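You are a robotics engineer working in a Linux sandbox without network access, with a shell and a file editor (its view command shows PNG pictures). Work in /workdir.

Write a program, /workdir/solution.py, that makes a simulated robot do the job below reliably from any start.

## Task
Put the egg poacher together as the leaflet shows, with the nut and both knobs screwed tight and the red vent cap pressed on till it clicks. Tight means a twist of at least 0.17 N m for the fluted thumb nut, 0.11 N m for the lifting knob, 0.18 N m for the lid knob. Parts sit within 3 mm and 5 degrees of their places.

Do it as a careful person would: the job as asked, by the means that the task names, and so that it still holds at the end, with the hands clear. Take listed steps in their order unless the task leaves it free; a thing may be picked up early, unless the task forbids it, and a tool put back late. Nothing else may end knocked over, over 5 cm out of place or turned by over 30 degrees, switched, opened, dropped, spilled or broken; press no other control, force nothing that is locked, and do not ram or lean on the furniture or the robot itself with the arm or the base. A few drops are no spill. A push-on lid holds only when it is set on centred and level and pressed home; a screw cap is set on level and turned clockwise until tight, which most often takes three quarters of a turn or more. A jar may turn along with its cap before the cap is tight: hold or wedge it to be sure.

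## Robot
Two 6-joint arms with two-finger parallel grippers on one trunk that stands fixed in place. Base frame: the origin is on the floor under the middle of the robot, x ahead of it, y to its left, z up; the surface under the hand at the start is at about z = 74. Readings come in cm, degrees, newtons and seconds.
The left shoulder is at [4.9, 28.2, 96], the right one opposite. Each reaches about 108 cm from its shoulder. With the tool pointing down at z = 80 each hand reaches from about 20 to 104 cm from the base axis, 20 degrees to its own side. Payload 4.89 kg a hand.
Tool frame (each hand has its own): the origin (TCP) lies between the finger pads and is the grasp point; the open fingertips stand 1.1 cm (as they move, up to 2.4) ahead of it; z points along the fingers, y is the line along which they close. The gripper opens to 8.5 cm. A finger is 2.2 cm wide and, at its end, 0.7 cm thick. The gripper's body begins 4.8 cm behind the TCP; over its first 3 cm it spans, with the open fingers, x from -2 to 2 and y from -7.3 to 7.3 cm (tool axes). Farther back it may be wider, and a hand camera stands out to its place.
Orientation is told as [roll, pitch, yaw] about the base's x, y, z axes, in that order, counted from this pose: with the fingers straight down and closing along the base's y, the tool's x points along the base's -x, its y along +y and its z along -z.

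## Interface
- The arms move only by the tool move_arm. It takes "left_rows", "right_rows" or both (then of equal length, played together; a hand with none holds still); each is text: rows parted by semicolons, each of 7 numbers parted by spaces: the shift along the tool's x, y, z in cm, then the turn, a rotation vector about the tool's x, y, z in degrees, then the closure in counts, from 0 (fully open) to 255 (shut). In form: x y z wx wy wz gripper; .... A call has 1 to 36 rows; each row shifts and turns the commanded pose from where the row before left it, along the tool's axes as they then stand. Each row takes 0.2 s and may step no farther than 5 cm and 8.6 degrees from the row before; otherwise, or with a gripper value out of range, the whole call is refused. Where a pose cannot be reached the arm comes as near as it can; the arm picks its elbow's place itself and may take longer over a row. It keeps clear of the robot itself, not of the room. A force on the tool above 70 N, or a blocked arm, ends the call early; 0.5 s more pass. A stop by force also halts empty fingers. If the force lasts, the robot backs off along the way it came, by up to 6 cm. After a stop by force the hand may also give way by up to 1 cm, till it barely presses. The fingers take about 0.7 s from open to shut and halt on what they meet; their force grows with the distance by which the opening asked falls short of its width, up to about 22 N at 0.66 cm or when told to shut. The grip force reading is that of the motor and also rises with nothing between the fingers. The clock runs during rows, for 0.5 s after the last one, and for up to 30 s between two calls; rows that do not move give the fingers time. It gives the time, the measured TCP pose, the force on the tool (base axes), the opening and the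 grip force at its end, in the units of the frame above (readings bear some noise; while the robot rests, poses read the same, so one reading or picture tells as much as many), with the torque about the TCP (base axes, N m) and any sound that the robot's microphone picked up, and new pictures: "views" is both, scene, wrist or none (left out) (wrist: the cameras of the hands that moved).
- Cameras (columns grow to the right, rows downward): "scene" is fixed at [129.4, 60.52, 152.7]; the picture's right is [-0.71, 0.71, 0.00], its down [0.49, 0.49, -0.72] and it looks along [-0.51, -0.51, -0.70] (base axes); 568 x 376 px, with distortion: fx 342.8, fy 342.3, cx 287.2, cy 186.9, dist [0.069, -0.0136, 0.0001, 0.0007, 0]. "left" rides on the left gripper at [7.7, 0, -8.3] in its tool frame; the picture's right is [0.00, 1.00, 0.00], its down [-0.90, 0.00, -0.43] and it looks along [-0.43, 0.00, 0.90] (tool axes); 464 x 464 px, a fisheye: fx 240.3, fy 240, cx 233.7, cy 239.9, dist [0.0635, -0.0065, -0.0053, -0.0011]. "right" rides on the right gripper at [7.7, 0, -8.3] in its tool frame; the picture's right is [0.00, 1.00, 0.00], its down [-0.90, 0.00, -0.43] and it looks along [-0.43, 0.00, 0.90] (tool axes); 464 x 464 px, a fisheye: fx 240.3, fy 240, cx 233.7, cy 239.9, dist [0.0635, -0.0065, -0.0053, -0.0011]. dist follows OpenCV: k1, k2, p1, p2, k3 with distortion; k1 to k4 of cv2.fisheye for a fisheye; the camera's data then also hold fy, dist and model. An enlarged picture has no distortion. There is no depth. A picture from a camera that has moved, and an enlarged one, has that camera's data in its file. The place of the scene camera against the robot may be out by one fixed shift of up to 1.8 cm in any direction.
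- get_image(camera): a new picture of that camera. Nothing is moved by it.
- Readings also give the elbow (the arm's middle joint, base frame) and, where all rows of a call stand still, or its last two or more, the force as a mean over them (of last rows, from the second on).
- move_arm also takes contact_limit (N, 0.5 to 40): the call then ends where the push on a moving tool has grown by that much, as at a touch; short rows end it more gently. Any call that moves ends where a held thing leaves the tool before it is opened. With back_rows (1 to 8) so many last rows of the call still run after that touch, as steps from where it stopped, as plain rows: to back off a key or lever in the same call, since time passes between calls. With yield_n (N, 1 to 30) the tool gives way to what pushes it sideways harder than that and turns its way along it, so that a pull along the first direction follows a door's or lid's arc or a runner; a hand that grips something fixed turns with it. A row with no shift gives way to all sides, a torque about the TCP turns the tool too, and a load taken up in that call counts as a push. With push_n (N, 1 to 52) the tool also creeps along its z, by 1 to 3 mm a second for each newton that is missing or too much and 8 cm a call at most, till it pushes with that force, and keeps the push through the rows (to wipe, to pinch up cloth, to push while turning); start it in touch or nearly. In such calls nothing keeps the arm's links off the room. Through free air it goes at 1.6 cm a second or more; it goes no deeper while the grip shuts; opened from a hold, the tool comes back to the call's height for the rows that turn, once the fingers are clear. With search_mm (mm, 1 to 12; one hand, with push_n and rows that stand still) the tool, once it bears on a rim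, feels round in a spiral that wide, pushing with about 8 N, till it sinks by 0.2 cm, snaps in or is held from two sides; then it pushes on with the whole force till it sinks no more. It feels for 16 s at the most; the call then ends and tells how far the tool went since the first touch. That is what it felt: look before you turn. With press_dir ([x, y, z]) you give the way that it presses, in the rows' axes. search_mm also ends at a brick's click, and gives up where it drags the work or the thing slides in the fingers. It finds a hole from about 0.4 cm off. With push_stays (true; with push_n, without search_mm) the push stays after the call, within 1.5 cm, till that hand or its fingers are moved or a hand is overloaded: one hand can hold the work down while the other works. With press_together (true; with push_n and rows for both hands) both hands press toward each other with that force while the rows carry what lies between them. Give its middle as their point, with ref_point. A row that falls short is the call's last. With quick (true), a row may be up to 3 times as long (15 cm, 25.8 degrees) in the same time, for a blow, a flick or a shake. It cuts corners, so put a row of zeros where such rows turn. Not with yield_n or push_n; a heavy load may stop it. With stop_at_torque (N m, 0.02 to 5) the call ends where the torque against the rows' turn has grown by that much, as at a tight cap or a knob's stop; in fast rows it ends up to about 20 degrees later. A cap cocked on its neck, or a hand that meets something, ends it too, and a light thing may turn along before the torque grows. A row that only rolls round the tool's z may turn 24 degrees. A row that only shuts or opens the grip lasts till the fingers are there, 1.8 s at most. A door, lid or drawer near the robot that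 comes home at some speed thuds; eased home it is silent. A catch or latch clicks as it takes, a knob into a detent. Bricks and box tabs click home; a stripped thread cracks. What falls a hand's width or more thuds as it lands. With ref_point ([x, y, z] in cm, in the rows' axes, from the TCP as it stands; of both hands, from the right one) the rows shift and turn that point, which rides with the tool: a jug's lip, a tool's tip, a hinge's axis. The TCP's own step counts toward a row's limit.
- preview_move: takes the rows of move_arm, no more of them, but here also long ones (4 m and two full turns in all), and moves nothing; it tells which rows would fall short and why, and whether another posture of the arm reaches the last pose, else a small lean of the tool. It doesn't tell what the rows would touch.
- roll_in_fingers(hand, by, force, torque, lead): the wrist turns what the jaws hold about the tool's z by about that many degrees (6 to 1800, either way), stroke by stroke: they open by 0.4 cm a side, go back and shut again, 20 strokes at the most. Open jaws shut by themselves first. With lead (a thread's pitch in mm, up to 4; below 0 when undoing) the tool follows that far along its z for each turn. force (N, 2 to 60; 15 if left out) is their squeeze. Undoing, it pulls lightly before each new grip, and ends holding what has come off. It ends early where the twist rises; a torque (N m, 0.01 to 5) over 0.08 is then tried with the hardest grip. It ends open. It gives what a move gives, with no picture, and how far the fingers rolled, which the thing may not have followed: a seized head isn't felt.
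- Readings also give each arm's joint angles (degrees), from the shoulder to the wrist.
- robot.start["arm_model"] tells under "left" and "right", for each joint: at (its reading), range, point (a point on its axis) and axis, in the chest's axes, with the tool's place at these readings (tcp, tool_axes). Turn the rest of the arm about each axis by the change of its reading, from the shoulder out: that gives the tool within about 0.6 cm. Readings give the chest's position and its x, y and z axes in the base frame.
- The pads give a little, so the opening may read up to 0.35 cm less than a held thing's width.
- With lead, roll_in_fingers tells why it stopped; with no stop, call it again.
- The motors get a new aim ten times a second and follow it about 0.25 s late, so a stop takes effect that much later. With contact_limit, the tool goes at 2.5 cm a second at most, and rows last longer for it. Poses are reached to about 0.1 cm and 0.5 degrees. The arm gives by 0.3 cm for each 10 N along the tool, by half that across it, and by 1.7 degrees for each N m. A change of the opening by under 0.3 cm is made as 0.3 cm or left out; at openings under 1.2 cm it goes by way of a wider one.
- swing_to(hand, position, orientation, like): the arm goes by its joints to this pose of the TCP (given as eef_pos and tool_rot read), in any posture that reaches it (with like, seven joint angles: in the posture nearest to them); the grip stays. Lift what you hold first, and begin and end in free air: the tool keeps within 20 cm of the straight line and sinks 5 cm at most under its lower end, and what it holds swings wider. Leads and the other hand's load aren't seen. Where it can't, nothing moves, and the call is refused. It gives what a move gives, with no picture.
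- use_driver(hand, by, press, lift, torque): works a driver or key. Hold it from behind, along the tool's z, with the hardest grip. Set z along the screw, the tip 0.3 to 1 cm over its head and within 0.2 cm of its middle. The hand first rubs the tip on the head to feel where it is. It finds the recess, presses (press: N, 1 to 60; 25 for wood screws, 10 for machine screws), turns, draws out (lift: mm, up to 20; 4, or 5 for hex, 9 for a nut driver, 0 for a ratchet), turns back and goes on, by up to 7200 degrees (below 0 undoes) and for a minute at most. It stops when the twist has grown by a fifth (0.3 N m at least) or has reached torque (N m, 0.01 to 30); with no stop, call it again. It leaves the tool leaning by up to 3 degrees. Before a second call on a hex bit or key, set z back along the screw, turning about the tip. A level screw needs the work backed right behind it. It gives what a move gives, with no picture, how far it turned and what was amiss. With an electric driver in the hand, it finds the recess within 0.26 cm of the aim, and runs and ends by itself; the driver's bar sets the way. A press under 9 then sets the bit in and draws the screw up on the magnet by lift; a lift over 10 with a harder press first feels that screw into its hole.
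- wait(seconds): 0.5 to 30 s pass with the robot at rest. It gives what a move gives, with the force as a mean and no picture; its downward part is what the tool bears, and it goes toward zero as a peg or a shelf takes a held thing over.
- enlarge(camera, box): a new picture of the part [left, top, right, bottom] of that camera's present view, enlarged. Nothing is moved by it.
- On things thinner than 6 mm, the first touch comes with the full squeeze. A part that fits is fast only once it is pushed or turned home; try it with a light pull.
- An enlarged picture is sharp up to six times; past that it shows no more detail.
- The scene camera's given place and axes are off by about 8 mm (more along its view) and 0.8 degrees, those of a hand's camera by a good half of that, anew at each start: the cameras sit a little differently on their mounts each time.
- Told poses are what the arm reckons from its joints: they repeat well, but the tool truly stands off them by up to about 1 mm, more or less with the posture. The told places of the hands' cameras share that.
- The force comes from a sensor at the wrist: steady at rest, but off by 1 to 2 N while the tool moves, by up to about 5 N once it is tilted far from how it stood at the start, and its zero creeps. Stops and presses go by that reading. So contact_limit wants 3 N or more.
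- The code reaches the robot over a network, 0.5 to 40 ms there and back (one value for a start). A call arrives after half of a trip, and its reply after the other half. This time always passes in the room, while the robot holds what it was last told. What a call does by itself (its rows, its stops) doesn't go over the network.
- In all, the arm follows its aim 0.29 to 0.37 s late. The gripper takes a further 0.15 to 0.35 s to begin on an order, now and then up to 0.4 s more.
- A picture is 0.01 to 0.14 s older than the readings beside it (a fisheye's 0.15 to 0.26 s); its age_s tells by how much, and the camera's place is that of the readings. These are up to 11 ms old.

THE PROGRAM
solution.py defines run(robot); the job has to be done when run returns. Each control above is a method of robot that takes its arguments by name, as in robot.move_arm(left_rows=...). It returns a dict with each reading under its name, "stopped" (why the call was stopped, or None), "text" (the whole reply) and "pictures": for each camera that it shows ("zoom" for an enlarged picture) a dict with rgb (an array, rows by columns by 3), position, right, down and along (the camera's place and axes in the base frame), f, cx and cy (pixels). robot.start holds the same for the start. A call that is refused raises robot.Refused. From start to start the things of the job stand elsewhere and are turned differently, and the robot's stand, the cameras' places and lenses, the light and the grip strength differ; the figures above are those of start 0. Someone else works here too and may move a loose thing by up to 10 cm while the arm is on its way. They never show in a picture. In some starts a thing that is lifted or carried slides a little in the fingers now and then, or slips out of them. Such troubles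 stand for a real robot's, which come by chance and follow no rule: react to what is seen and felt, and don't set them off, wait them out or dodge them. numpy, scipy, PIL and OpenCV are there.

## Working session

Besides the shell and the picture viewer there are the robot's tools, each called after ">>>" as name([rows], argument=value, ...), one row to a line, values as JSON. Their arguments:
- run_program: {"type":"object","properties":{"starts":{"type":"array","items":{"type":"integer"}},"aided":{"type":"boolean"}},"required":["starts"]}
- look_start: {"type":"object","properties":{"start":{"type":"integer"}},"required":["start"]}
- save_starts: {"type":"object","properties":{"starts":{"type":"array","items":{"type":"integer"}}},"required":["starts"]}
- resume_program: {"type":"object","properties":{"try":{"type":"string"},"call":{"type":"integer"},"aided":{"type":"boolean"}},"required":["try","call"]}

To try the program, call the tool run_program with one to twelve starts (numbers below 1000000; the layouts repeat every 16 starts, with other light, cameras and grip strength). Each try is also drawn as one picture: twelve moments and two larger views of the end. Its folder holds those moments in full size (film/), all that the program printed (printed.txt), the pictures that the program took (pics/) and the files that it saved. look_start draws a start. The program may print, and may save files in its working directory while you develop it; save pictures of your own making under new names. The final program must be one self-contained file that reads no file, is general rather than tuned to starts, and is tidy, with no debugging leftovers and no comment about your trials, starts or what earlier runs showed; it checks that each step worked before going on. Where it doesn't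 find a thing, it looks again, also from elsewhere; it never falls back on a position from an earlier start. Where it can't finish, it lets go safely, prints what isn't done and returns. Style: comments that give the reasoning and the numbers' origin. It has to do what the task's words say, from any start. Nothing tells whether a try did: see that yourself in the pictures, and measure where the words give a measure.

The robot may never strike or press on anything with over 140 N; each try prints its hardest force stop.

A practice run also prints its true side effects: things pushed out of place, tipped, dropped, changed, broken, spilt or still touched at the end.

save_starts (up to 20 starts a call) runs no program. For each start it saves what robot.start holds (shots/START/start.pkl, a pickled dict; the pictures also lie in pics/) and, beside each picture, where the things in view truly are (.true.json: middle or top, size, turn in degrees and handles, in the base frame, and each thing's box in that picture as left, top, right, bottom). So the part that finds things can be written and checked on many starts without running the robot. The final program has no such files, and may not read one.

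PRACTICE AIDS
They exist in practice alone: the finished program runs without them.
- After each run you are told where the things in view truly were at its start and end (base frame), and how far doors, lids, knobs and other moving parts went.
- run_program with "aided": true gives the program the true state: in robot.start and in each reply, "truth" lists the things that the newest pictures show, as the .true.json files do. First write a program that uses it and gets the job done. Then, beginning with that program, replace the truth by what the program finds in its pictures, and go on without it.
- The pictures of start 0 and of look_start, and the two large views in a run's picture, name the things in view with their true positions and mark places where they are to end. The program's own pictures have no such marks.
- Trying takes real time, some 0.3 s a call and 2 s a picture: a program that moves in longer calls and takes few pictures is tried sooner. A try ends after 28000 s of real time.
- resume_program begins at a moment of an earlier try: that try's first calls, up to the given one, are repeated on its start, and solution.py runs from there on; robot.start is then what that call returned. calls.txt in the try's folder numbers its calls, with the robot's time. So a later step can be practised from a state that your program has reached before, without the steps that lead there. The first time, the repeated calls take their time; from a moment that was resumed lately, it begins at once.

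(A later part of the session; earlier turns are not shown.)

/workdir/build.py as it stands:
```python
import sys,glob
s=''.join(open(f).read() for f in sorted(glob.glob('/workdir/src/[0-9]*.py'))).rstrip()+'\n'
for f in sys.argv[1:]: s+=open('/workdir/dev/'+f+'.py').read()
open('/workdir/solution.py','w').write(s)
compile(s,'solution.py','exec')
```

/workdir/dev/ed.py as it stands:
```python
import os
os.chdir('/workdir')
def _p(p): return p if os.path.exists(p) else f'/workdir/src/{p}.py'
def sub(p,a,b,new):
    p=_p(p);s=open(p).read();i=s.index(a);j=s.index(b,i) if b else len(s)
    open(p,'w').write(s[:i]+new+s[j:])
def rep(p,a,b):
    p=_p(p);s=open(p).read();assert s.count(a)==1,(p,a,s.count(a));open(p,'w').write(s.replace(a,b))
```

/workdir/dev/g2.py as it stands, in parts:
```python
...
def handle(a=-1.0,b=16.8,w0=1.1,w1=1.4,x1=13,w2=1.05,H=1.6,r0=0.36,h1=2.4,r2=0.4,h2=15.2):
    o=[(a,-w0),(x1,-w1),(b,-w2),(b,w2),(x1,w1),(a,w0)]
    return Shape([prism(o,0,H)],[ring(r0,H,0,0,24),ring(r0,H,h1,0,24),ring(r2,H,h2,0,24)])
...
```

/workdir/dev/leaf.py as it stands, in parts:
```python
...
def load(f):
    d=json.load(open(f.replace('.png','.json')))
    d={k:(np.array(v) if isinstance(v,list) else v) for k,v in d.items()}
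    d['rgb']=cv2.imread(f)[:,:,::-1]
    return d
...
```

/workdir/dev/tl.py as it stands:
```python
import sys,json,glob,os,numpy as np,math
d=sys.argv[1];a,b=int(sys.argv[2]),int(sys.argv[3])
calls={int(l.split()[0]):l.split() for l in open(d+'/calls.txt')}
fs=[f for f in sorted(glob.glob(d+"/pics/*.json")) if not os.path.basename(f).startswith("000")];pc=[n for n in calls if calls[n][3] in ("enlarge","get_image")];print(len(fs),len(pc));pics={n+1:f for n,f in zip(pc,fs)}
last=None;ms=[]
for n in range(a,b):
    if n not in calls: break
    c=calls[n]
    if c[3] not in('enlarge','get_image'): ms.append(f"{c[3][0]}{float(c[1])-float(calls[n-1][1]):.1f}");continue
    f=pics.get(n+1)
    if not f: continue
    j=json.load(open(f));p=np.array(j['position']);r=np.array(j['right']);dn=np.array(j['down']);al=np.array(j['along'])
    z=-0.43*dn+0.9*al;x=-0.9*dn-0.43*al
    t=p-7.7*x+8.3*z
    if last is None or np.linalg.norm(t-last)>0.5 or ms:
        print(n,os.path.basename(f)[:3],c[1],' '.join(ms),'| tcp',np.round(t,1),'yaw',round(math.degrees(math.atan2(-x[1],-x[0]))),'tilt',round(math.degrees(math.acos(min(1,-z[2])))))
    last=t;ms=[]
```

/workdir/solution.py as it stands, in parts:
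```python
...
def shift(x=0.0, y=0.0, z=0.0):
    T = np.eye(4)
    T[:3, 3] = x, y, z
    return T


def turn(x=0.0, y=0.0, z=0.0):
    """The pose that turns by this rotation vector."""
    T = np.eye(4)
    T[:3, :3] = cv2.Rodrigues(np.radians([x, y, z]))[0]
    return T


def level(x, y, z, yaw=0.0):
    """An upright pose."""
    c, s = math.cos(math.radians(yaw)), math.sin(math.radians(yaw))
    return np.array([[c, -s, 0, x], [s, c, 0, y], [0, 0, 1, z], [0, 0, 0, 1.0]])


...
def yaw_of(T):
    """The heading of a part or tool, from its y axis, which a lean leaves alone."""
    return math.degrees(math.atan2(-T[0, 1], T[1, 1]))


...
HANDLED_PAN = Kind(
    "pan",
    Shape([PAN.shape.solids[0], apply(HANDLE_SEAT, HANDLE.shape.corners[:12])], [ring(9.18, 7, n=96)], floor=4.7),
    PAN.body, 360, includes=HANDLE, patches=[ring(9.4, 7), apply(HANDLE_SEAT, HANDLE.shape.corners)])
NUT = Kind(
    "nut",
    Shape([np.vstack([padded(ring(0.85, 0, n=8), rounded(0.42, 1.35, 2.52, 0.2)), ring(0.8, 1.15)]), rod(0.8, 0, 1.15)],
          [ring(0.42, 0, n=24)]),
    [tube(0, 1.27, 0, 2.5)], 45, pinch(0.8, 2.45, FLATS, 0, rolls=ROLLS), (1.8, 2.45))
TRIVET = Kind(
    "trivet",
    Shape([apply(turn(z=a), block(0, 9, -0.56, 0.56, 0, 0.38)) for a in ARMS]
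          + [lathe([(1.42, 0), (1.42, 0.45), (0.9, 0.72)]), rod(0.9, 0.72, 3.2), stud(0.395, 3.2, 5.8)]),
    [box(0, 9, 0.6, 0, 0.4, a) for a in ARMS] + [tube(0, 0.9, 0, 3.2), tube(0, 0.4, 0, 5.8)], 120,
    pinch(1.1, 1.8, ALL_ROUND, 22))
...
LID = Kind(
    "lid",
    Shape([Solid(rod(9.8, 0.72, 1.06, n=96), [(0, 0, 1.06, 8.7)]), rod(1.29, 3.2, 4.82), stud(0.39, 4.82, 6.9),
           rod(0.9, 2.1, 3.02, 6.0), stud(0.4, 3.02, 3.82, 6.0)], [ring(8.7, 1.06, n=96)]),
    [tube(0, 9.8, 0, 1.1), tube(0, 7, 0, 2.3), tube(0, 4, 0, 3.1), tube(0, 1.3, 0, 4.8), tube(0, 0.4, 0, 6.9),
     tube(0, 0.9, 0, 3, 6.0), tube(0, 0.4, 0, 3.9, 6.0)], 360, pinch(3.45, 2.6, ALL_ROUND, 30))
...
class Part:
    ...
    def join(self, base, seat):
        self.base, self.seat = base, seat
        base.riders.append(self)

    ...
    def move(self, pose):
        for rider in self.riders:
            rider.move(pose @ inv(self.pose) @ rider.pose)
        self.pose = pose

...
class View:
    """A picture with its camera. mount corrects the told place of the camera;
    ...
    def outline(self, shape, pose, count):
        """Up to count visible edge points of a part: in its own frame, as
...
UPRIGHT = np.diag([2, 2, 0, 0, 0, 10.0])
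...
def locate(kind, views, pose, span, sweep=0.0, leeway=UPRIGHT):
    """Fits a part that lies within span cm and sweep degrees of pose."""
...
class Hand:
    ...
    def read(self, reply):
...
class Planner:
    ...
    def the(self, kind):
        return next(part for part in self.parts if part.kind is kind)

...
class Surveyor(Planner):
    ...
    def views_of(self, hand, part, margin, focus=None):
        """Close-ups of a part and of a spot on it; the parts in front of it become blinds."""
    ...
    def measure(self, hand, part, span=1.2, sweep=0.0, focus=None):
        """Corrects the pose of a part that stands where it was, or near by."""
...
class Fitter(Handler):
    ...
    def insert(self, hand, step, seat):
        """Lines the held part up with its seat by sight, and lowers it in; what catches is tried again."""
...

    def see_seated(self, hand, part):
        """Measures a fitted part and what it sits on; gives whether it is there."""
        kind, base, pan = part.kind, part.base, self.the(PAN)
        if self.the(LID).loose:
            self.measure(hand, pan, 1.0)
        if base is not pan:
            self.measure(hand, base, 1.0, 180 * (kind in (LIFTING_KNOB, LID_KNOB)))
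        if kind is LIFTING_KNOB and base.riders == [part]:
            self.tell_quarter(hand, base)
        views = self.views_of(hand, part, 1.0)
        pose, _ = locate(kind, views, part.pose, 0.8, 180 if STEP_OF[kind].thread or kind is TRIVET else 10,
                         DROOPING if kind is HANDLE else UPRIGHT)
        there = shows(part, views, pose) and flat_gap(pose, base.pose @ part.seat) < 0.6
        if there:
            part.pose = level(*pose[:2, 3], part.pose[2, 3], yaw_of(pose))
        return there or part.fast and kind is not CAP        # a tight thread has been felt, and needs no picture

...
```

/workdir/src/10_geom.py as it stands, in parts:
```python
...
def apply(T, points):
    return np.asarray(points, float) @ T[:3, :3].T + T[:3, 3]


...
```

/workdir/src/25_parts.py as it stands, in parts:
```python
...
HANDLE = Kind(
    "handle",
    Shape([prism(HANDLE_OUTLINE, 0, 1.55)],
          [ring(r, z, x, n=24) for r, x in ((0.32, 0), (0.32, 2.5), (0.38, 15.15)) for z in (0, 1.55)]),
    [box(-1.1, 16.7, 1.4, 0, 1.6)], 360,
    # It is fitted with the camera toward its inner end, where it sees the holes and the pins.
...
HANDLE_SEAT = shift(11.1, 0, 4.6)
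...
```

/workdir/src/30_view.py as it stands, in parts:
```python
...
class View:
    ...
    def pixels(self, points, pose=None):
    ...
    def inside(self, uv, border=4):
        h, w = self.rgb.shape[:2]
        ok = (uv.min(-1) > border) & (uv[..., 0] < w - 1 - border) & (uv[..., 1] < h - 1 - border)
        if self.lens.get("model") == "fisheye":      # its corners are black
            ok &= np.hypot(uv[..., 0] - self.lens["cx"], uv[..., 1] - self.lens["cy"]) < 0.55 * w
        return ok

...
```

View /workdir/runs/081_start201/film.png

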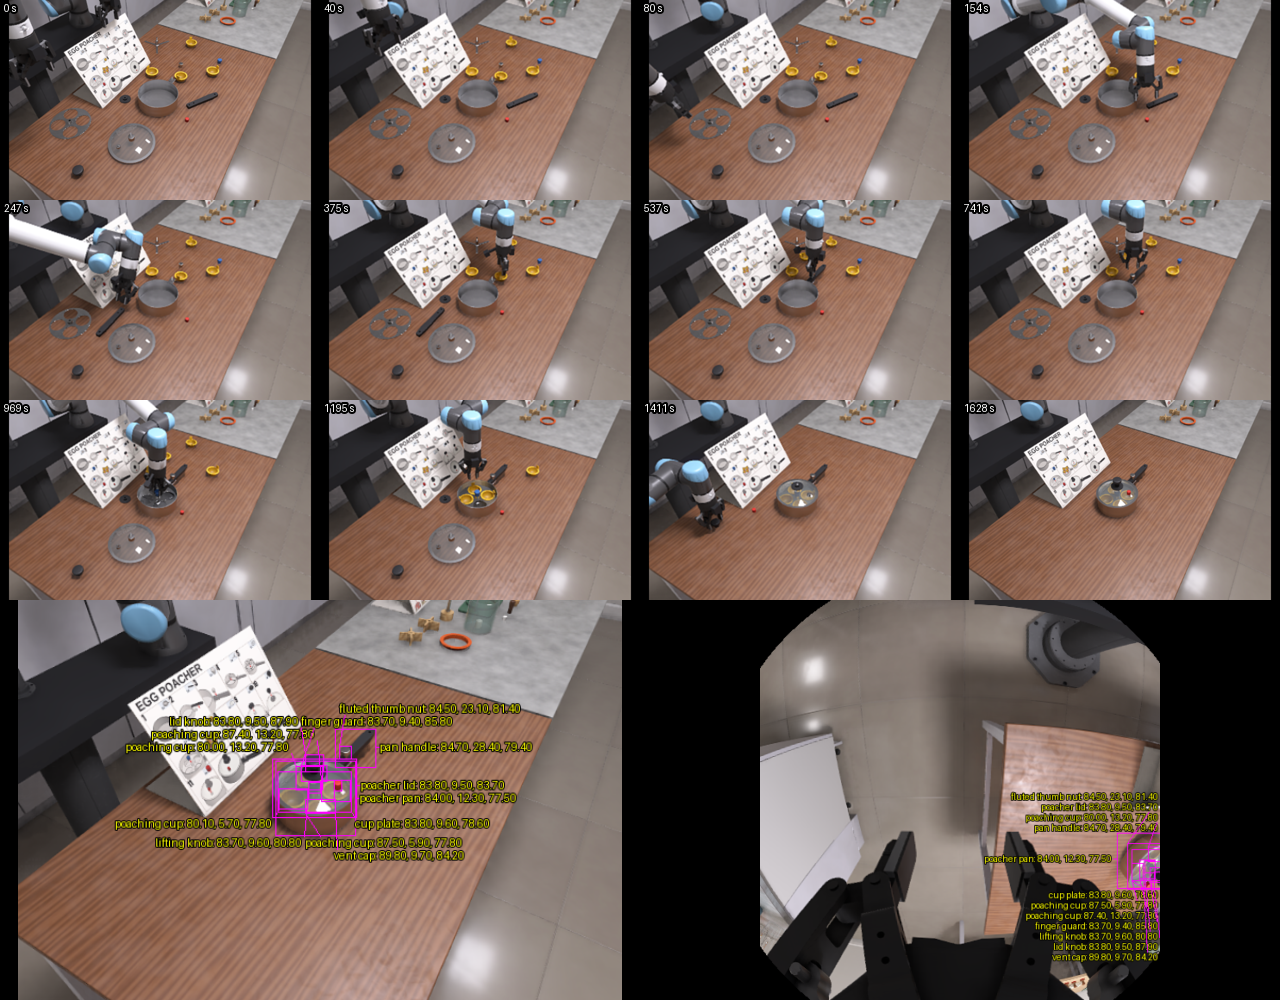

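```bash
cd /workdir; python3 dev/tl.py runs/081_start201 330 830 | sed 's/\(m[0-9.]* \)\{14,\}/MANY /' | cut -c1-150 | head -70; grep -n -A22 "^def locate" src/*.py | cut -c1-150; grep -n -B1 -A8 "^HANDLED_PAN" src/25_parts.py; grep -n -A22 "^class View" src/30_view.py
```

```text
246 246
370 414 744.0 MANY | tcp [82.5 23.9 92.4] yaw -14 tilt 4
374 418 753.8 m9.5 | tcp [57.3 52.8 82.5] yaw 1 tilt 4
378 422 759.8 m1.4 m2.4 m2.2 | tcp [57.1 52.8 77.5] yaw 2 tilt 4
381 425 768.9 m2.2 m6.9 | tcp [84.   9.6 86.4] yaw 1 tilt 4
390 435 786.0 m1.5 m1.0 m7.7 m1.9 m2.2 m2.6 | tcp [79.8 11.2 94.4] yaw -23 tilt 4
394 439 792.8 m6.5 | tcp [ 57.5 -21.1  82. ] yaw -23 tilt 7
398 443 798.7 m1.4 m2.2 m2.2 | tcp [ 57.2 -21.   77.1] yaw -23 tilt 7
401 446 806.9 m2.3 m5.9 | tcp [84.2  9.3 86.2] yaw -21 tilt 7
410 456 824.3 m1.7 m1.1 m7.5 m2.0 m2.2 m2.6 | tcp [79.6 11.3 96.4] yaw -23 tilt 4
415 461 830.9 m6.1 | tcp [96.6 56.4 82.3] yaw -24 tilt 12
419 465 836.8 m1.4 m2.2 m2.3 | tcp [97.5 55.9 77.4] yaw -26 tilt 13
422 468 843.4 m2.1 m4.5 | tcp [82.7 45.3 82.2] yaw 6 tilt 13
428 474 855.2 m2.3 m1.0 m4.2 m2.0 m2.2 | tcp [82.9 45.3 82.3] yaw 6 tilt 13
430 476 858.2 m3.0 | tcp [84.2 45.4 82.2] yaw 7 tilt 4
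434 480 864.4 m1.4 m2.6 m2.2 | tcp [84.2 45.3 77.3] yaw 7 tilt 4
437 484 872.3 m2.1 m5.7 | tcp [83.9  9.4 86.8] yaw -13 tilt 4
543 593 1062.2 MANY | tcp [79.5 11.3 96.4] yaw -23 tilt 4
558 609 1082.3 m2.7 m1.2 m2.2 m2.6 m1.2 m1.2 m1.4 m2.0 m2.0 m2.5 | tcp [79.5 11.3 96.4] yaw -23 tilt 4
564 615 1089.8 m6.5 | tcp [74.8 65.2 84.6] yaw 126 tilt 4
568 619 1095.9 m1.9 m2.2 m2.0 | tcp [74.7 65.2 79.7] yaw 126 tilt 4
571 622 1104.3 m2.1 m6.3 | tcp [89.  14.8 89.1] yaw 46 tilt 4
580 631 1123.5 m2.7 m1.0 m7.2 m2.2 m2.2 m3.7 | tcp [85.1 14.1 90.7] yaw -19 tilt 4
585 636 1129.1 m5.0 | tcp [67.9 40.4 84.6] yaw -122 tilt 4
589 641 1135.2 m1.8 m2.2 m2.0 | tcp [67.9 40.4 79.6] yaw -122 tilt 4
592 644 1143.2 m2.1 m5.9 | tcp [78.6  4.  88.9] yaw -133 tilt 4
601 653 1163.1 m2.7 m1.0 m6.9 m2.0 m2.2 m4.9 | tcp [77.9  6.9 90.6] yaw -26 tilt 4
606 658 1167.2 m3.5 | tcp [68.  26.8 84.7] yaw -15 tilt 4
610 662 1173.7 m2.0 m2.4 m2.1 | tcp [68.  26.8 79.7] yaw -15 tilt 4
613 665 1179.5 m2.1 m3.6 | tcp [78.3 14.7 89. ] yaw -44 tilt 4
622 675 1197.3 m2.7 m1.0 m7.0 m2.2 m2.2 m2.6 | tcp [77.7 14.  90.6] yaw -22 tilt 4
627 680 1200.3 m2.4 | tcp [79.5 11.3 96.3] yaw -23 tilt 4
632 685 1205.9 m4.5 | tcp [98.2 43.6 84.3] yaw 61 tilt 22
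636 689 1212.2 m1.9 m2.4 m2.0 | tcp [99.  45.4 79.7] yaw 61 tilt 22
639 692 1221.3 m2.2 m6.9 | tcp [88.7  4.7 88.9] yaw -44 tilt 22
648 701 1239.4 m2.7 m1.1 m7.3 m2.0 m2.2 m2.6 | tcp [85.3  6.8 90.6] yaw -24 tilt 4
653 706 1246.4 m6.4 | tcp [95.9 11.2 83.3] yaw -50 tilt 13
658 711 1256.0 m3.9 m1.2 m2.2 m2.2 | tcp [96.8 10.  77.6] yaw -3 tilt 19
661 715 1263.7 m2.0 m5.7 | tcp [69.2 -3.5 82.3] yaw -63 tilt 19
667 721 1275.6 m2.3 m1.0 m4.3 m2.0 m2.2 | tcp [69.3 -3.5 82.3] yaw -63 tilt 19
670 724 1291.5 m10.2 m5.7 | tcp [ 86.6 -14.3  84.9] yaw -85 tilt 13
674 728 1298.0 m2.0 m2.2 m2.2 | tcp [ 86.7 -15.5  80.1] yaw -85 tilt 13
677 731 1307.6 m2.1 m7.5 | tcp [84.3 11.  95.9] yaw 32 tilt 13
687 741 1324.2 m2.5 m1.8 m1.0 m4.2 m2.0 m2.2 m2.7 | tcp [ 76.4   4.6 101.3] yaw 34 tilt 13
690 745 1345.7 m15.8 m5.7 | tcp [68.5  3.5 81.8] yaw -15 tilt 4
694 749 1351.7 m1.3 m2.4 m2.2 | tcp [68.9  3.5 77. ] yaw -15 tilt 4
697 752 1358.3 m2.1 m4.5 | tcp [84.   9.4 93.2] yaw -13 tilt 4
706 761 1373.9 m2.0 m1.0 m6.1 m2.0 m2.2 m2.1 | tcp [81.9 10.3 98.1] yaw -23 tilt 4
710 765 1388.7 m10.1 m4.5 | tcp [ 77.4 -36.8  82.2] yaw 0 tilt 4
714 769 1394.3 m1.3 m2.2 m2.0 | tcp [ 77.4 -36.8  77.2] yaw 0 tilt 4
717 772 1401.3 m2.1 m4.8 | tcp [ 60.1 -20.7  82.2] yaw 0 tilt 4
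723 779 1412.8 m2.2 m1.1 m3.9 m2.0 m2.3 | tcp [ 60.1 -20.7  82.3] yaw 0 tilt 4
726 782 1424.8 m5.0 m6.9 | tcp [ 60.3 -20.6  82.1] yaw -45 tilt 4
730 786 1430.3 m1.3 m2.2 m2.0 | tcp [ 60.4 -20.8  77.4] yaw -45 tilt 4
733 789 1437.7 m2.1 m5.3 | tcp [84.   9.4 93.7] yaw -13 tilt 4
779 836 1545.5 MANY | tcp [ 79.2  11.4 102.7] yaw -22 tilt 4
791 849 1565.5 m2.7 m1.2 m2.4 m2.0 m1.2 m1.2 m1.4 m2.5 m2.0 m2.4 | tcp [ 79.1  11.3 102.8] yaw -23 tilt 4
794 852 1573.2 m6.9 | tcp [68.7 -5.  81.9] yaw -38 tilt 7
798 856 1579.0 m1.3 m2.2 m2.2 | tcp [69.1 -5.5 77. ] yaw -38 tilt 7
801 859 1586.1 m2.0 m5.1 | tcp [89.8  9.6 90.3] yaw -14 tilt 7
811 869 1599.4 m1.9 m1.0 m3.6 m2.0 m2.2 m2.1 | tcp [86.6 10.9 94.3] yaw -21 tilt 13
824 882 1622.7 m2.1 m1.6 m4.2 m1.6 m1.9 m1.6 m1.6 m1.6 m1.8 m3.0 m2.0 | tcp [86.6 10.8 94.2] yaw -21 tilt 12
src/35_find.py:109:def locate(kind, views, pose, span, sweep=0.0, leeway=UPRIGHT):
src/35_find.py-110-    """Fits a part that lies within span cm and sweep degrees of pose."""
src/35_find.py-111-    shape, leeway = kind.shape, leeway if kind.period or tilt_of(pose) > 45 else leeway[:, :-1]
src/35_find.py-112-    grain = max(span / 14, shape.radius / 45)
src/35_find.py-113-    # Long or three-armed things meet no edge until their turn is nearly right.
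src/35_find.py-114-    turns = np.arange(-12, 13, 3) if sweep and kind in (HANDLE, TRIVET, PLATE, HANDLED_PAN, FILLED_PLATE) else [0]
src/35_find.py-115-    found = search(shape, views, [pose @ about_middle(kind, a) for a in turns], span, grain)
src/35_find.py-116-    # Where little of the part shows, the search may be misled by what stands around it.
src/35_find.py-117-    searched, kept = fit(shape, views, found, leeway), fit(shape, views, pose, leeway)
src/35_find.py-118-    pose, share = searched if searched[1] > kept[1] + 0.03 else kept
src/35_find.py-119-    if grain > 0.15:         # so coarse a search may have laid one edge of a rim on the other
src/35_find.py-120-        finer = fit(shape, views, search(shape, views, [pose], 0.45, 0.05), leeway, (3, 2.5))
src/35_find.py-121-        pose, share = finer if finer[1] > share else (pose, share)
src/35_find.py-122-    if not (sweep > 12 and kind.period):
src/35_find.py-123-        return pose, share
src/35_find.py-124-    if kind is HANDLE:      # only its holes tell its two ends apart
src/35_find.py-125-        turned = [pose @ about_middle(kind, 180)] * (sweep >= 180)
src/35_find.py-126-    else:
src/35_find.py-127-        half = min(sweep, kind.period / 2)
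src/35_find.py-128-        sectors = np.array_split(np.linspace(-half, half, math.ceil(half) + 1), math.ceil(half / 20))
src/35_find.py-129-        fine = shape.radius / 70
src/35_find.py-130-        turned = [search(kind.marks, views, [pose @ turn(z=a) for a in sector], fine, fine, 80) for sector in sectors]
src/35_find.py-131-    fits = [(pose, share)] + [fit(shape, views, p, leeway) for p in turned]
143-# The handle hides the bracket that showed how the pan is turned, and takes its place.
144:HANDLED_PAN = Kind(
145-    "pan",
146-    Shape([PAN.shape.solids[0], apply(HANDLE_SEAT, HANDLE.shape.corners[:12])], [ring(9.18, 7, n=96)], floor=4.7),
147-    PAN.body, 360, includes=HANDLE, patches=[ring(9.4, 7), apply(HANDLE_SEAT, HANDLE.shape.corners)])
148-NUT = Kind(
149-    "nut",
150-    Shape([np.vstack([padded(ring(0.85, 0, n=8), rounded(0.42, 1.35, 2.52, 0.2)), ring(0.8, 1.15)]), rod(0.8, 0, 1.15)],
151-          [ring(0.42, 0, n=24)]),
152-    [tube(0, 1.27, 0, 2.5)], 45, pinch(0.8, 2.45, FLATS, 0, rolls=ROLLS), (1.8, 2.45))
31:class View:
32-    """A picture with its camera. mount corrects the told place of the camera;
33-    blinds are (solid, pose) pairs that stand in front of it."""
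34-
35-    def __init__(self, picture, mount=np.eye(4), blinds=()):
36-        self.lens = {k: v for k, v in picture.items() if k != "rgb"}
37-        self.rgb = picture["rgb"]
38-        self.told = shift(*picture["position"])
39-        u, _, vt = np.linalg.svd(np.c_[picture["right"], picture["down"], picture["along"]])
40-        self.told[:3, :3] = u @ vt
41-        self.pose = self.told @ mount
42-        self.blinds = list(blinds)
43-
44-    def pixels(self, points, pose=None):
45-        x, y, z = np.moveaxis(apply(inv(self.pose if pose is None else pose), points), -1, 0)
46-        lens = self.lens
47-        k = lens.get("dist")
48-        if lens.get("model") == "fisheye":
49-            r = np.hypot(x, y) + 1e-9
50-            angle = np.minimum(np.arctan2(r, z), 1.4)
51-            scale = angle * np.polyval([*k[::-1], 1], angle ** 2) / r
52-            a, b = x * scale, y * scale
53-        else:
```

```bash
cd /workdir; cat > /tmp/y.py <<'E'
import sys;sys.path.insert(0,'/workdir')
from solution import *
import json,glob,os
d='/workdir/runs/081_start201/pics/'
def V(i):
    f=glob.glob(d+f'{i:03d}_*.json')
    if not f: return None
    j=json.load(open(f[0]));j['rgb']=cv2.imread(f[0][:-5]+'.png')[:,:,::-1].copy();return View(j)
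ims=[]
for i in (414,425,435,446,456,593,609,631,653,675,680,701):
    vs=[V(i),V(i+1)]
    if None in vs: continue
    out=[]
    for y0 in (88,91):
        p0=level(83.9,9.5,74,y0)
        p,sh=locate(HANDLED_PAN,vs,p0,1.0,0,UPRIGHT);out.append(f'from {y0}: ({p[0,3]:.2f} {p[1,3]:.2f}) yaw {yaw_of(p):.1f} share {sh:.2f}')
    p,sh=locate(HANDLED_PAN,vs,level(83.9,9.5,74,91),1.0,10,UPRIGHT)
    print(i,' | '.join(out),f'| swept: yaw {yaw_of(p):.1f} {sh:.2f}')
    im=np.ascontiguousarray(vs[1].rgb[:,:,::-1])
    for y0,c in((87.6,(0,255,0)),(91,(255,0,255))):
        for u in vs[1].outline(HANDLED_PAN.shape,level(83.9,9.5,74,y0),400)[1]: cv2.circle(im,(int(u[0]),int(u[1])),1,c,-1)
    im=cv2.resize(im,(330,330));cv2.putText(im,str(i+1),(3,18),0,0.6,(0,255,255),2);ims.append(im)
while len(ims)%4: ims.append(0*ims[0])
cv2.imwrite('/tmp/m201.png',np.vstack([np.hstack(ims[k:k+4]) for k in range(0,len(ims),4)]))
E
timeout 200 python3 /tmp/y.py
```

```text
414 from 88: (84.19 9.43) yaw 88.2 share 0.48 | from 91: (83.90 9.52) yaw 90.5 share 0.27 | swept: yaw 88.2 0.48
425 from 88: (83.68 9.90) yaw 86.7 share 0.31 | from 91: (83.87 10.05) yaw 89.7 share 0.33 | swept: yaw 86.2 0.33
435 from 88: (84.05 9.81) yaw 88.1 share 0.63 | from 91: (84.09 9.80) yaw 92.0 share 0.41 | swept: yaw 88.1 0.63
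446 from 88: (83.91 9.98) yaw 87.6 share 0.28 | from 91: (83.91 9.98) yaw 90.9 share 0.28 | swept: yaw 90.9 0.28
456 from 88: (84.03 9.76) yaw 88.1 share 0.67 | from 91: (84.04 9.76) yaw 92.2 share 0.46 | swept: yaw 88.1 0.67
593 from 88: (84.02 9.77) yaw 88.0 share 0.67 | from 91: (84.05 9.77) yaw 92.2 share 0.47 | swept: yaw 88.0 0.67
609 from 88: (84.06 9.75) yaw 88.0 share 0.65 | from 91: (84.07 9.75) yaw 91.4 share 0.42 | swept: yaw 88.0 0.65
631 from 88: (83.92 9.73) yaw 87.8 share 0.56 | from 91: (84.32 9.57) yaw 88.9 share 0.54 | swept: yaw 87.8 0.56
653 from 88: (84.10 9.99) yaw 87.9 share 0.56 | from 91: (84.47 9.93) yaw 89.4 share 0.34 | swept: yaw 87.9 0.56
675 from 88: (83.98 9.79) yaw 87.4 share 0.43 | from 91: (84.65 9.57) yaw 90.8 share 0.41 | swept: yaw 88.3 0.56
680 from 88: (84.07 9.77) yaw 88.0 share 0.64 | from 91: (84.39 9.53) yaw 90.4 share 0.35 | swept: yaw 88.0 0.64
701 from 88: (83.83 9.92) yaw 87.7 share 0.57 | from 91: (84.60 9.76) yaw 91.0 share 0.35 | swept: yaw 87.7 0.57
```

View /tmp/m201.png

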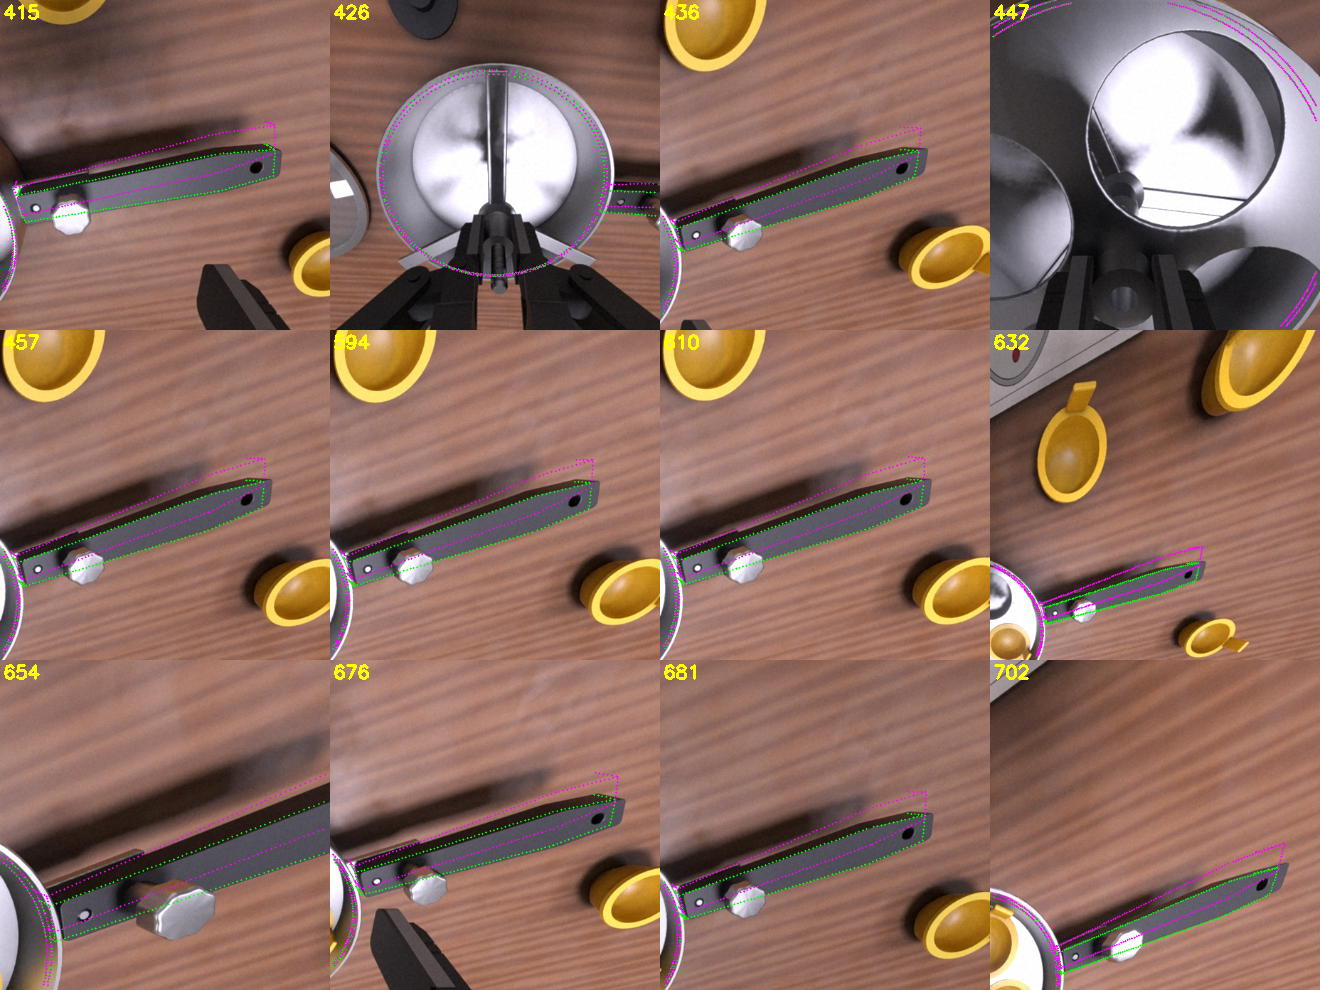

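```bash
cd /workdir; python3 - <<'E'
exec(open('/workdir/dev/ed.py').read())
rep('80_job','''        if self.the(LID).loose:
            self.measure(hand, pan, 1.0)
''','''        if self.the(LID).loose:      # tightening the nut may have turned the pan by a few degrees
            self.measure(hand, pan, 1.0, 10)
''')
E
python3 build.py; diff solution.py solution_final_081.py; nproc; cat > /tmp/y2.py <<'E'
import os;os.environ['OMP_NUM_THREADS']='1';os.environ['OPENBLAS_NUM_THREADS']='1'
import sys,time;sys.path.insert(0,'/workdir')
from solution import *
import json,glob
from multiprocessing import Pool
P={188:(74.1,-2.3,90),189:(64.8,-1.3,86),190:(67.2,-4.6,91),191:(78.9,-2.1,90),192:(79.7,0,94),193:(68.8,2.8,90),194:(83.9,-7.2,90),195:(74,-2.2,90),196:(69,7.9,90),197:(79,2.8,90),198:(76.2,-7.1,94)}
def job(s):
    cv2.setNumThreads(1);t0=time.time()
    x,y,a=P[s];T=level(x,y,74,a)@shift(-2.8);fs=sorted(glob.glob(f'/workdir/runs/081_start{s}/pics/*_zoom.json'),key=lambda f:int(os.path.basename(f).split('_')[0]));js=[json.load(open(f)) for f in fs];out=[]
    for k in range(len(fs)-4,len(fs)//3,-1):
        # an inspection is a run of four or more close-ups from one place near the pan; it begins with the pan's two
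        if js[k]['position']!=js[k-1]['position'] and all(js[k+i]['position']==js[k]['position'] for i in(1,2)) and js[k]['position'][2]>96 and math.dist(js[k]['position'][:2],T[:2,3])<22:
            vs=[View(dict(js[i],rgb=cv2.imread(fs[i][:-5]+'.png')[:,:,::-1].copy())) for i in(k,k+1)]
            try:
                p0,s0=locate(HANDLED_PAN,vs,T,1.0,0,UPRIGHT);p1,s1=locate(HANDLED_PAN,vs,T,1.0,10,UPRIGHT)
            except Exception as e: continue
            if s0>0.4: out.append(f'{yaw_of(p0)-a:+.1f}/{yaw_of(p1)-a:+.1f}')
        if time.time()-t0>30: break
    return s,out
with Pool(min(11,os.cpu_count())) as p:
    for s,o in p.imap(job,P): print(s,' '.join(o),flush=True)
E
timeout 130 python3 /tmp/y2.py
```

```text
2714,2715c2714,2715
<         if self.the(LID).loose:      # tightening the nut may have turned the pan by a few degrees
<             self.measure(hand, pan, 1.0, 10)
---
>         if self.the(LID).loose:
>             self.measure(hand, pan, 1.0)
2
188 -0.6/-0.6 -0.2/-0.2 +0.2/+0.2 -0.0/-0.0 +0.1/+0.1 -0.4/-0.4 +0.8/+0.8 -0.1/-0.1 +1.5/+1.5
189 +0.2/+3.2 +0.5/+0.5 +0.4/-11.8
190 +0.2/+9.0 -0.3/-0.3 -0.8/-11.6 +0.0/+5.6 -0.8/-13.9 -0.3/-0.3 -0.4/-0.4
191 +0.1/-6.7 -1.2/-1.2 +0.4/+0.4 +0.0/+0.0 -0.3/-0.3 +0.3/+0.3 +0.4/+0.4 -0.7/-0.7 +0.4/+0.4 +0.5/+0.5 +0.5/+0.5
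192 +1.0/+1.0 +0.9/+0.9 +0.9/+0.9 +0.1/+0.1 +0.8/+0.8 +0.8/+0.8 +0.6/+0.6
193 -0.2/+8.2 -0.2/-0.2 +0.4/+0.4 -0.4/-0.4 -0.1/-0.1 -0.1/-9.8 -0.4/-0.4 -0.3/-0.3 -0.6/-0.6
194 -1.3/-1.3 -0.3/-0.3 -0.2/-0.2 -0.2/-0.2 -0.0/-0.0 -0.2/-0.2 -0.2/-0.2 -0.0/-0.0
195 +0.6/-11.5 -0.2/-0.2 -0.5/-0.5 +0.1/+0.1
196 -0.5/-5.2 +0.3/-11.8 -0.8/-0.8
197 -0.5/-0.5 +0.4/+12.0 -0.6/-0.6
198 -0.4/-0.4 -0.3/-0.3 -0.1/-0.1 -0.1/-0.1 +0.2/+0.2
```

```bash
cd /workdir; python3 - <<'E'
s=open('/tmp/y2.py').read()
s=s.replace("            try:\n","""            uv=vs[1].pixels(apply(T@HANDLE_SEAT,HANDLE.shape.corners));n=vs[1].rgb.shape[0];c=(uv.min(0)+uv.max(0))/2/n;ext=(uv.max(0)-uv.min(0)).max()/n
            if vs[1].inside(uv,0).mean()<0.45 or ext<0.5 or abs(c-0.5).max()>0.35: out.append('.');continue
            try:
""")
s=s.replace("if s0>0.4: out.append(f'{yaw_of(p0)-a:+.1f}/{yaw_of(p1)-a:+.1f}')","out.append(f'{yaw_of(p0)-a:+.1f}/{yaw_of(p1)-a:+.1f}'+(f'[{os.path.basename(fs[k])[:3]} {s0:.2f} {s1:.2f}]' if abs(yaw_of(p1)-yaw_of(p0))>1 else ''))").replace("len(fs)//3","len(fs)//5")
open('/tmp/y2.py','w').write(s)
E
timeout 130 python3 /tmp/y2.py
```

```text
188 . . . . . . -0.6/-0.6 . -0.2/-0.2 +0.2/+0.2 -0.0/-0.0 +0.1/+0.1 -0.4/-0.4 . . +1.5/+1.5 .
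189 . . . . . . +0.5/+0.5 . .
190 . . +0.2/+9.0[500 0.46 0.39] . -0.3/-0.3 . . . -0.3/-0.3 -0.4/-0.4 .
191 . . +0.4/+0.4 +0.0/+0.0 . +0.3/+0.3 . . . +0.5/+0.5 +0.5/+0.5 .
192 . . . . +0.9/+0.9 +0.9/+0.9 . . +0.8/+0.8 +0.8/+0.8 +0.6/+0.6
193 . . . . -0.2/-0.2 . -0.4/-0.4 . . . -0.4/-0.4 -0.3/-0.3 -0.6/-0.6 .
194 . . . . -0.2/-0.2 . -0.0/-0.0 . -0.2/-0.2 -0.0/-0.0
195 . . -1.1/-1.1 . -0.5/-0.5 +0.1/+0.1
196 . . . . -0.8/-0.8 .
197 . . . -0.5/-0.5 . . . -0.6/-0.6
198 . . . -0.4/-0.4 . -0.1/-0.1 -0.1/-0.1 +0.2/+0.2 .
```

```bash
cd /workdir; python3 - <<'E'
exec(open('/workdir/dev/ed.py').read())
rep('80_job','''        if self.the(LID).loose:      # tightening the nut may have turned the pan by a few degrees
            self.measure(hand, pan, 1.0, 10)
''','''        if kind in (NUT, TRIVET):      # these two are looked at with the handle in full view
            self.tell_turn(hand, pan)
        if self.the(LID).loose:
            self.measure(hand, pan, 1.0)
''')
rep('80_job','''    def see_seated(self, hand, part):
''','''    def tell_turn(self, hand, pan):
        """If the pan has been turned by a few degrees, a plain fit clings to the wrong edge of its
        handle. The right turn shows about 0.2 more of the outline; half of that is asked for."""
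        views = self.views_of(hand, pan, 1.0)
        (_, plain), (pose, share) = (locate(pan.look, views, pan.pose, 1.0, sweep) for sweep in (0, 10))
        if share > plain + 0.1:
            pan.move(pose)

    def see_seated(self, hand, part):
''')
s=open('/tmp/y2.py').read()
a=s.index("            try:\n");b=s.index("        if time.time()")
s=s[:a]+"""            r=[]
            for e in (0,3.5,-3.5):
                S=T@turn(z=e);(p0,s0),(p1,s1)=(locate(HANDLED_PAN,vs,S,1.0,w) for w in(0,10))
                r.append(f'{yaw_of(p0)-a:+.0f}'+(f'>{yaw_of(p1)-a:+.0f}' if s1>s0+0.1 else ''))
            out.append('('+' '.join(r)+')')
"""+s[b:]
s=s.replace("out.append('.');continue","continue").replace("198:(76.2,-7.1,94)","198:(76.2,-7.1,94),201:(84,12.3,88)")
open('/tmp/y2.py','w').write(s)
E
python3 build.py; python3 dev/lint.py; awk 'length>120' solution.py | wc -l; diff solution.py solution_final_081.py; timeout 130 python3 /tmp/y2.py
```

```text
unused top: []
undefined: set()
0
2711,2718d2710
<     def tell_turn(self, hand, pan):
<         """If the pan has been turned by a few degrees, a plain fit clings to the wrong edge of its
<         handle. The right turn shows about 0.2 more of the outline; half of that is asked for."""
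<         views = self.views_of(hand, pan, 1.0)
<         (_, plain), (pose, share) = (locate(pan.look, views, pan.pose, 1.0, sweep) for sweep in (0, 10))
<         if share > plain + 0.1:
<             pan.move(pose)
< 
2722,2723d2713
<         if kind in (NUT, TRIVET):      # these two are looked at with the handle in full view
<             self.tell_turn(hand, pan)
188 (-1 +4 -2) (-0 +4>-0 -2>-0) (+0 +2 -3>+0) (-0 +1 -3>-0) (+0 +2 -2>+0) (-0 +4>-0 -3>-0) (+2 -0>+2 -3>+2)
189 (+1 +2>+0 -4>+0)
190 (+0 +4 -3>+0) (-0 +4>-0 -2>-0) (-0 +4>-0 -2>-0) (-0 +3>-0 -4>-0)
191 (+0 +5>+0 -3>+0) (+0 +2>+0 -3>+0) (+0 +4>+0 -3>+0) (+1 +4>+1 -3>+1) (+1 +3>+1 -4>+1)
192 (+1 +3>+1 -3>+1) (+1 +3>+1 -4>+1) (+1 +3>+1 -3>+1) (+1 +3>+1 -4>+1) (+1 +3>+1 -5>+1)
193 (-0 +4>-0 -3>-0) (-0 +2>-0 -1) (-0 +3>-0 -1) (-0 +4>-0 -3>-0) (-1 +5 -1)
194 (-0 +3 -3>-0) (-0 +4>+1 -3>-0) (-0 +4>+1 -1>-0) (-0 +3>-0 -3>-0)
195 (-1 +3 -4) (-0 +3>-0 -4) (+0 +3>+0 -4>+0)
196 (-1 +2 -5)
197 (-0 +4>-0 -0) (-1 +3>-1 -2>-1)
198 (-0 +2 -4>-0) (-0 +3>-0 -4>-1) (-0 +3>-0 -4>-1) (+0 +3>+0 -4>-1)
201 (+0 +4>+0 -3>+0) (-1 +3>+0 -4) (+0 +4>+0 -3>+0) (+0 +5>+0 -1>+0)
```

```bash
cd /workdir; cp solution.py solution_final_082.py; ls runs | grep -c "start\(199\|200\|20[2-8]\|217\)$"; tail -16 solution.py
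```

```text
0
                hand.line(hand.aim @ shift(z=-2 * BACK_OFF), contact_limit=2 * TOUCH)


def run(robot):
    fitter = Fitter([Hand(robot, name) for name in ("left", "right")], TABLE)
    try:
        try:
            fitter.survey()
        except SETBACKS as trouble:
            print(f"Looking over the table again, since {trouble}.")
            fitter.survey()
        fitter.assemble()
        print("The egg poacher is put together.")
    except SETBACKS as trouble:
        print(f"Stopped, since {trouble}. Not done:", ", ".join(step.kind.name for step, _ in fitter.to_do()))
    fitter.clear_hands()
```

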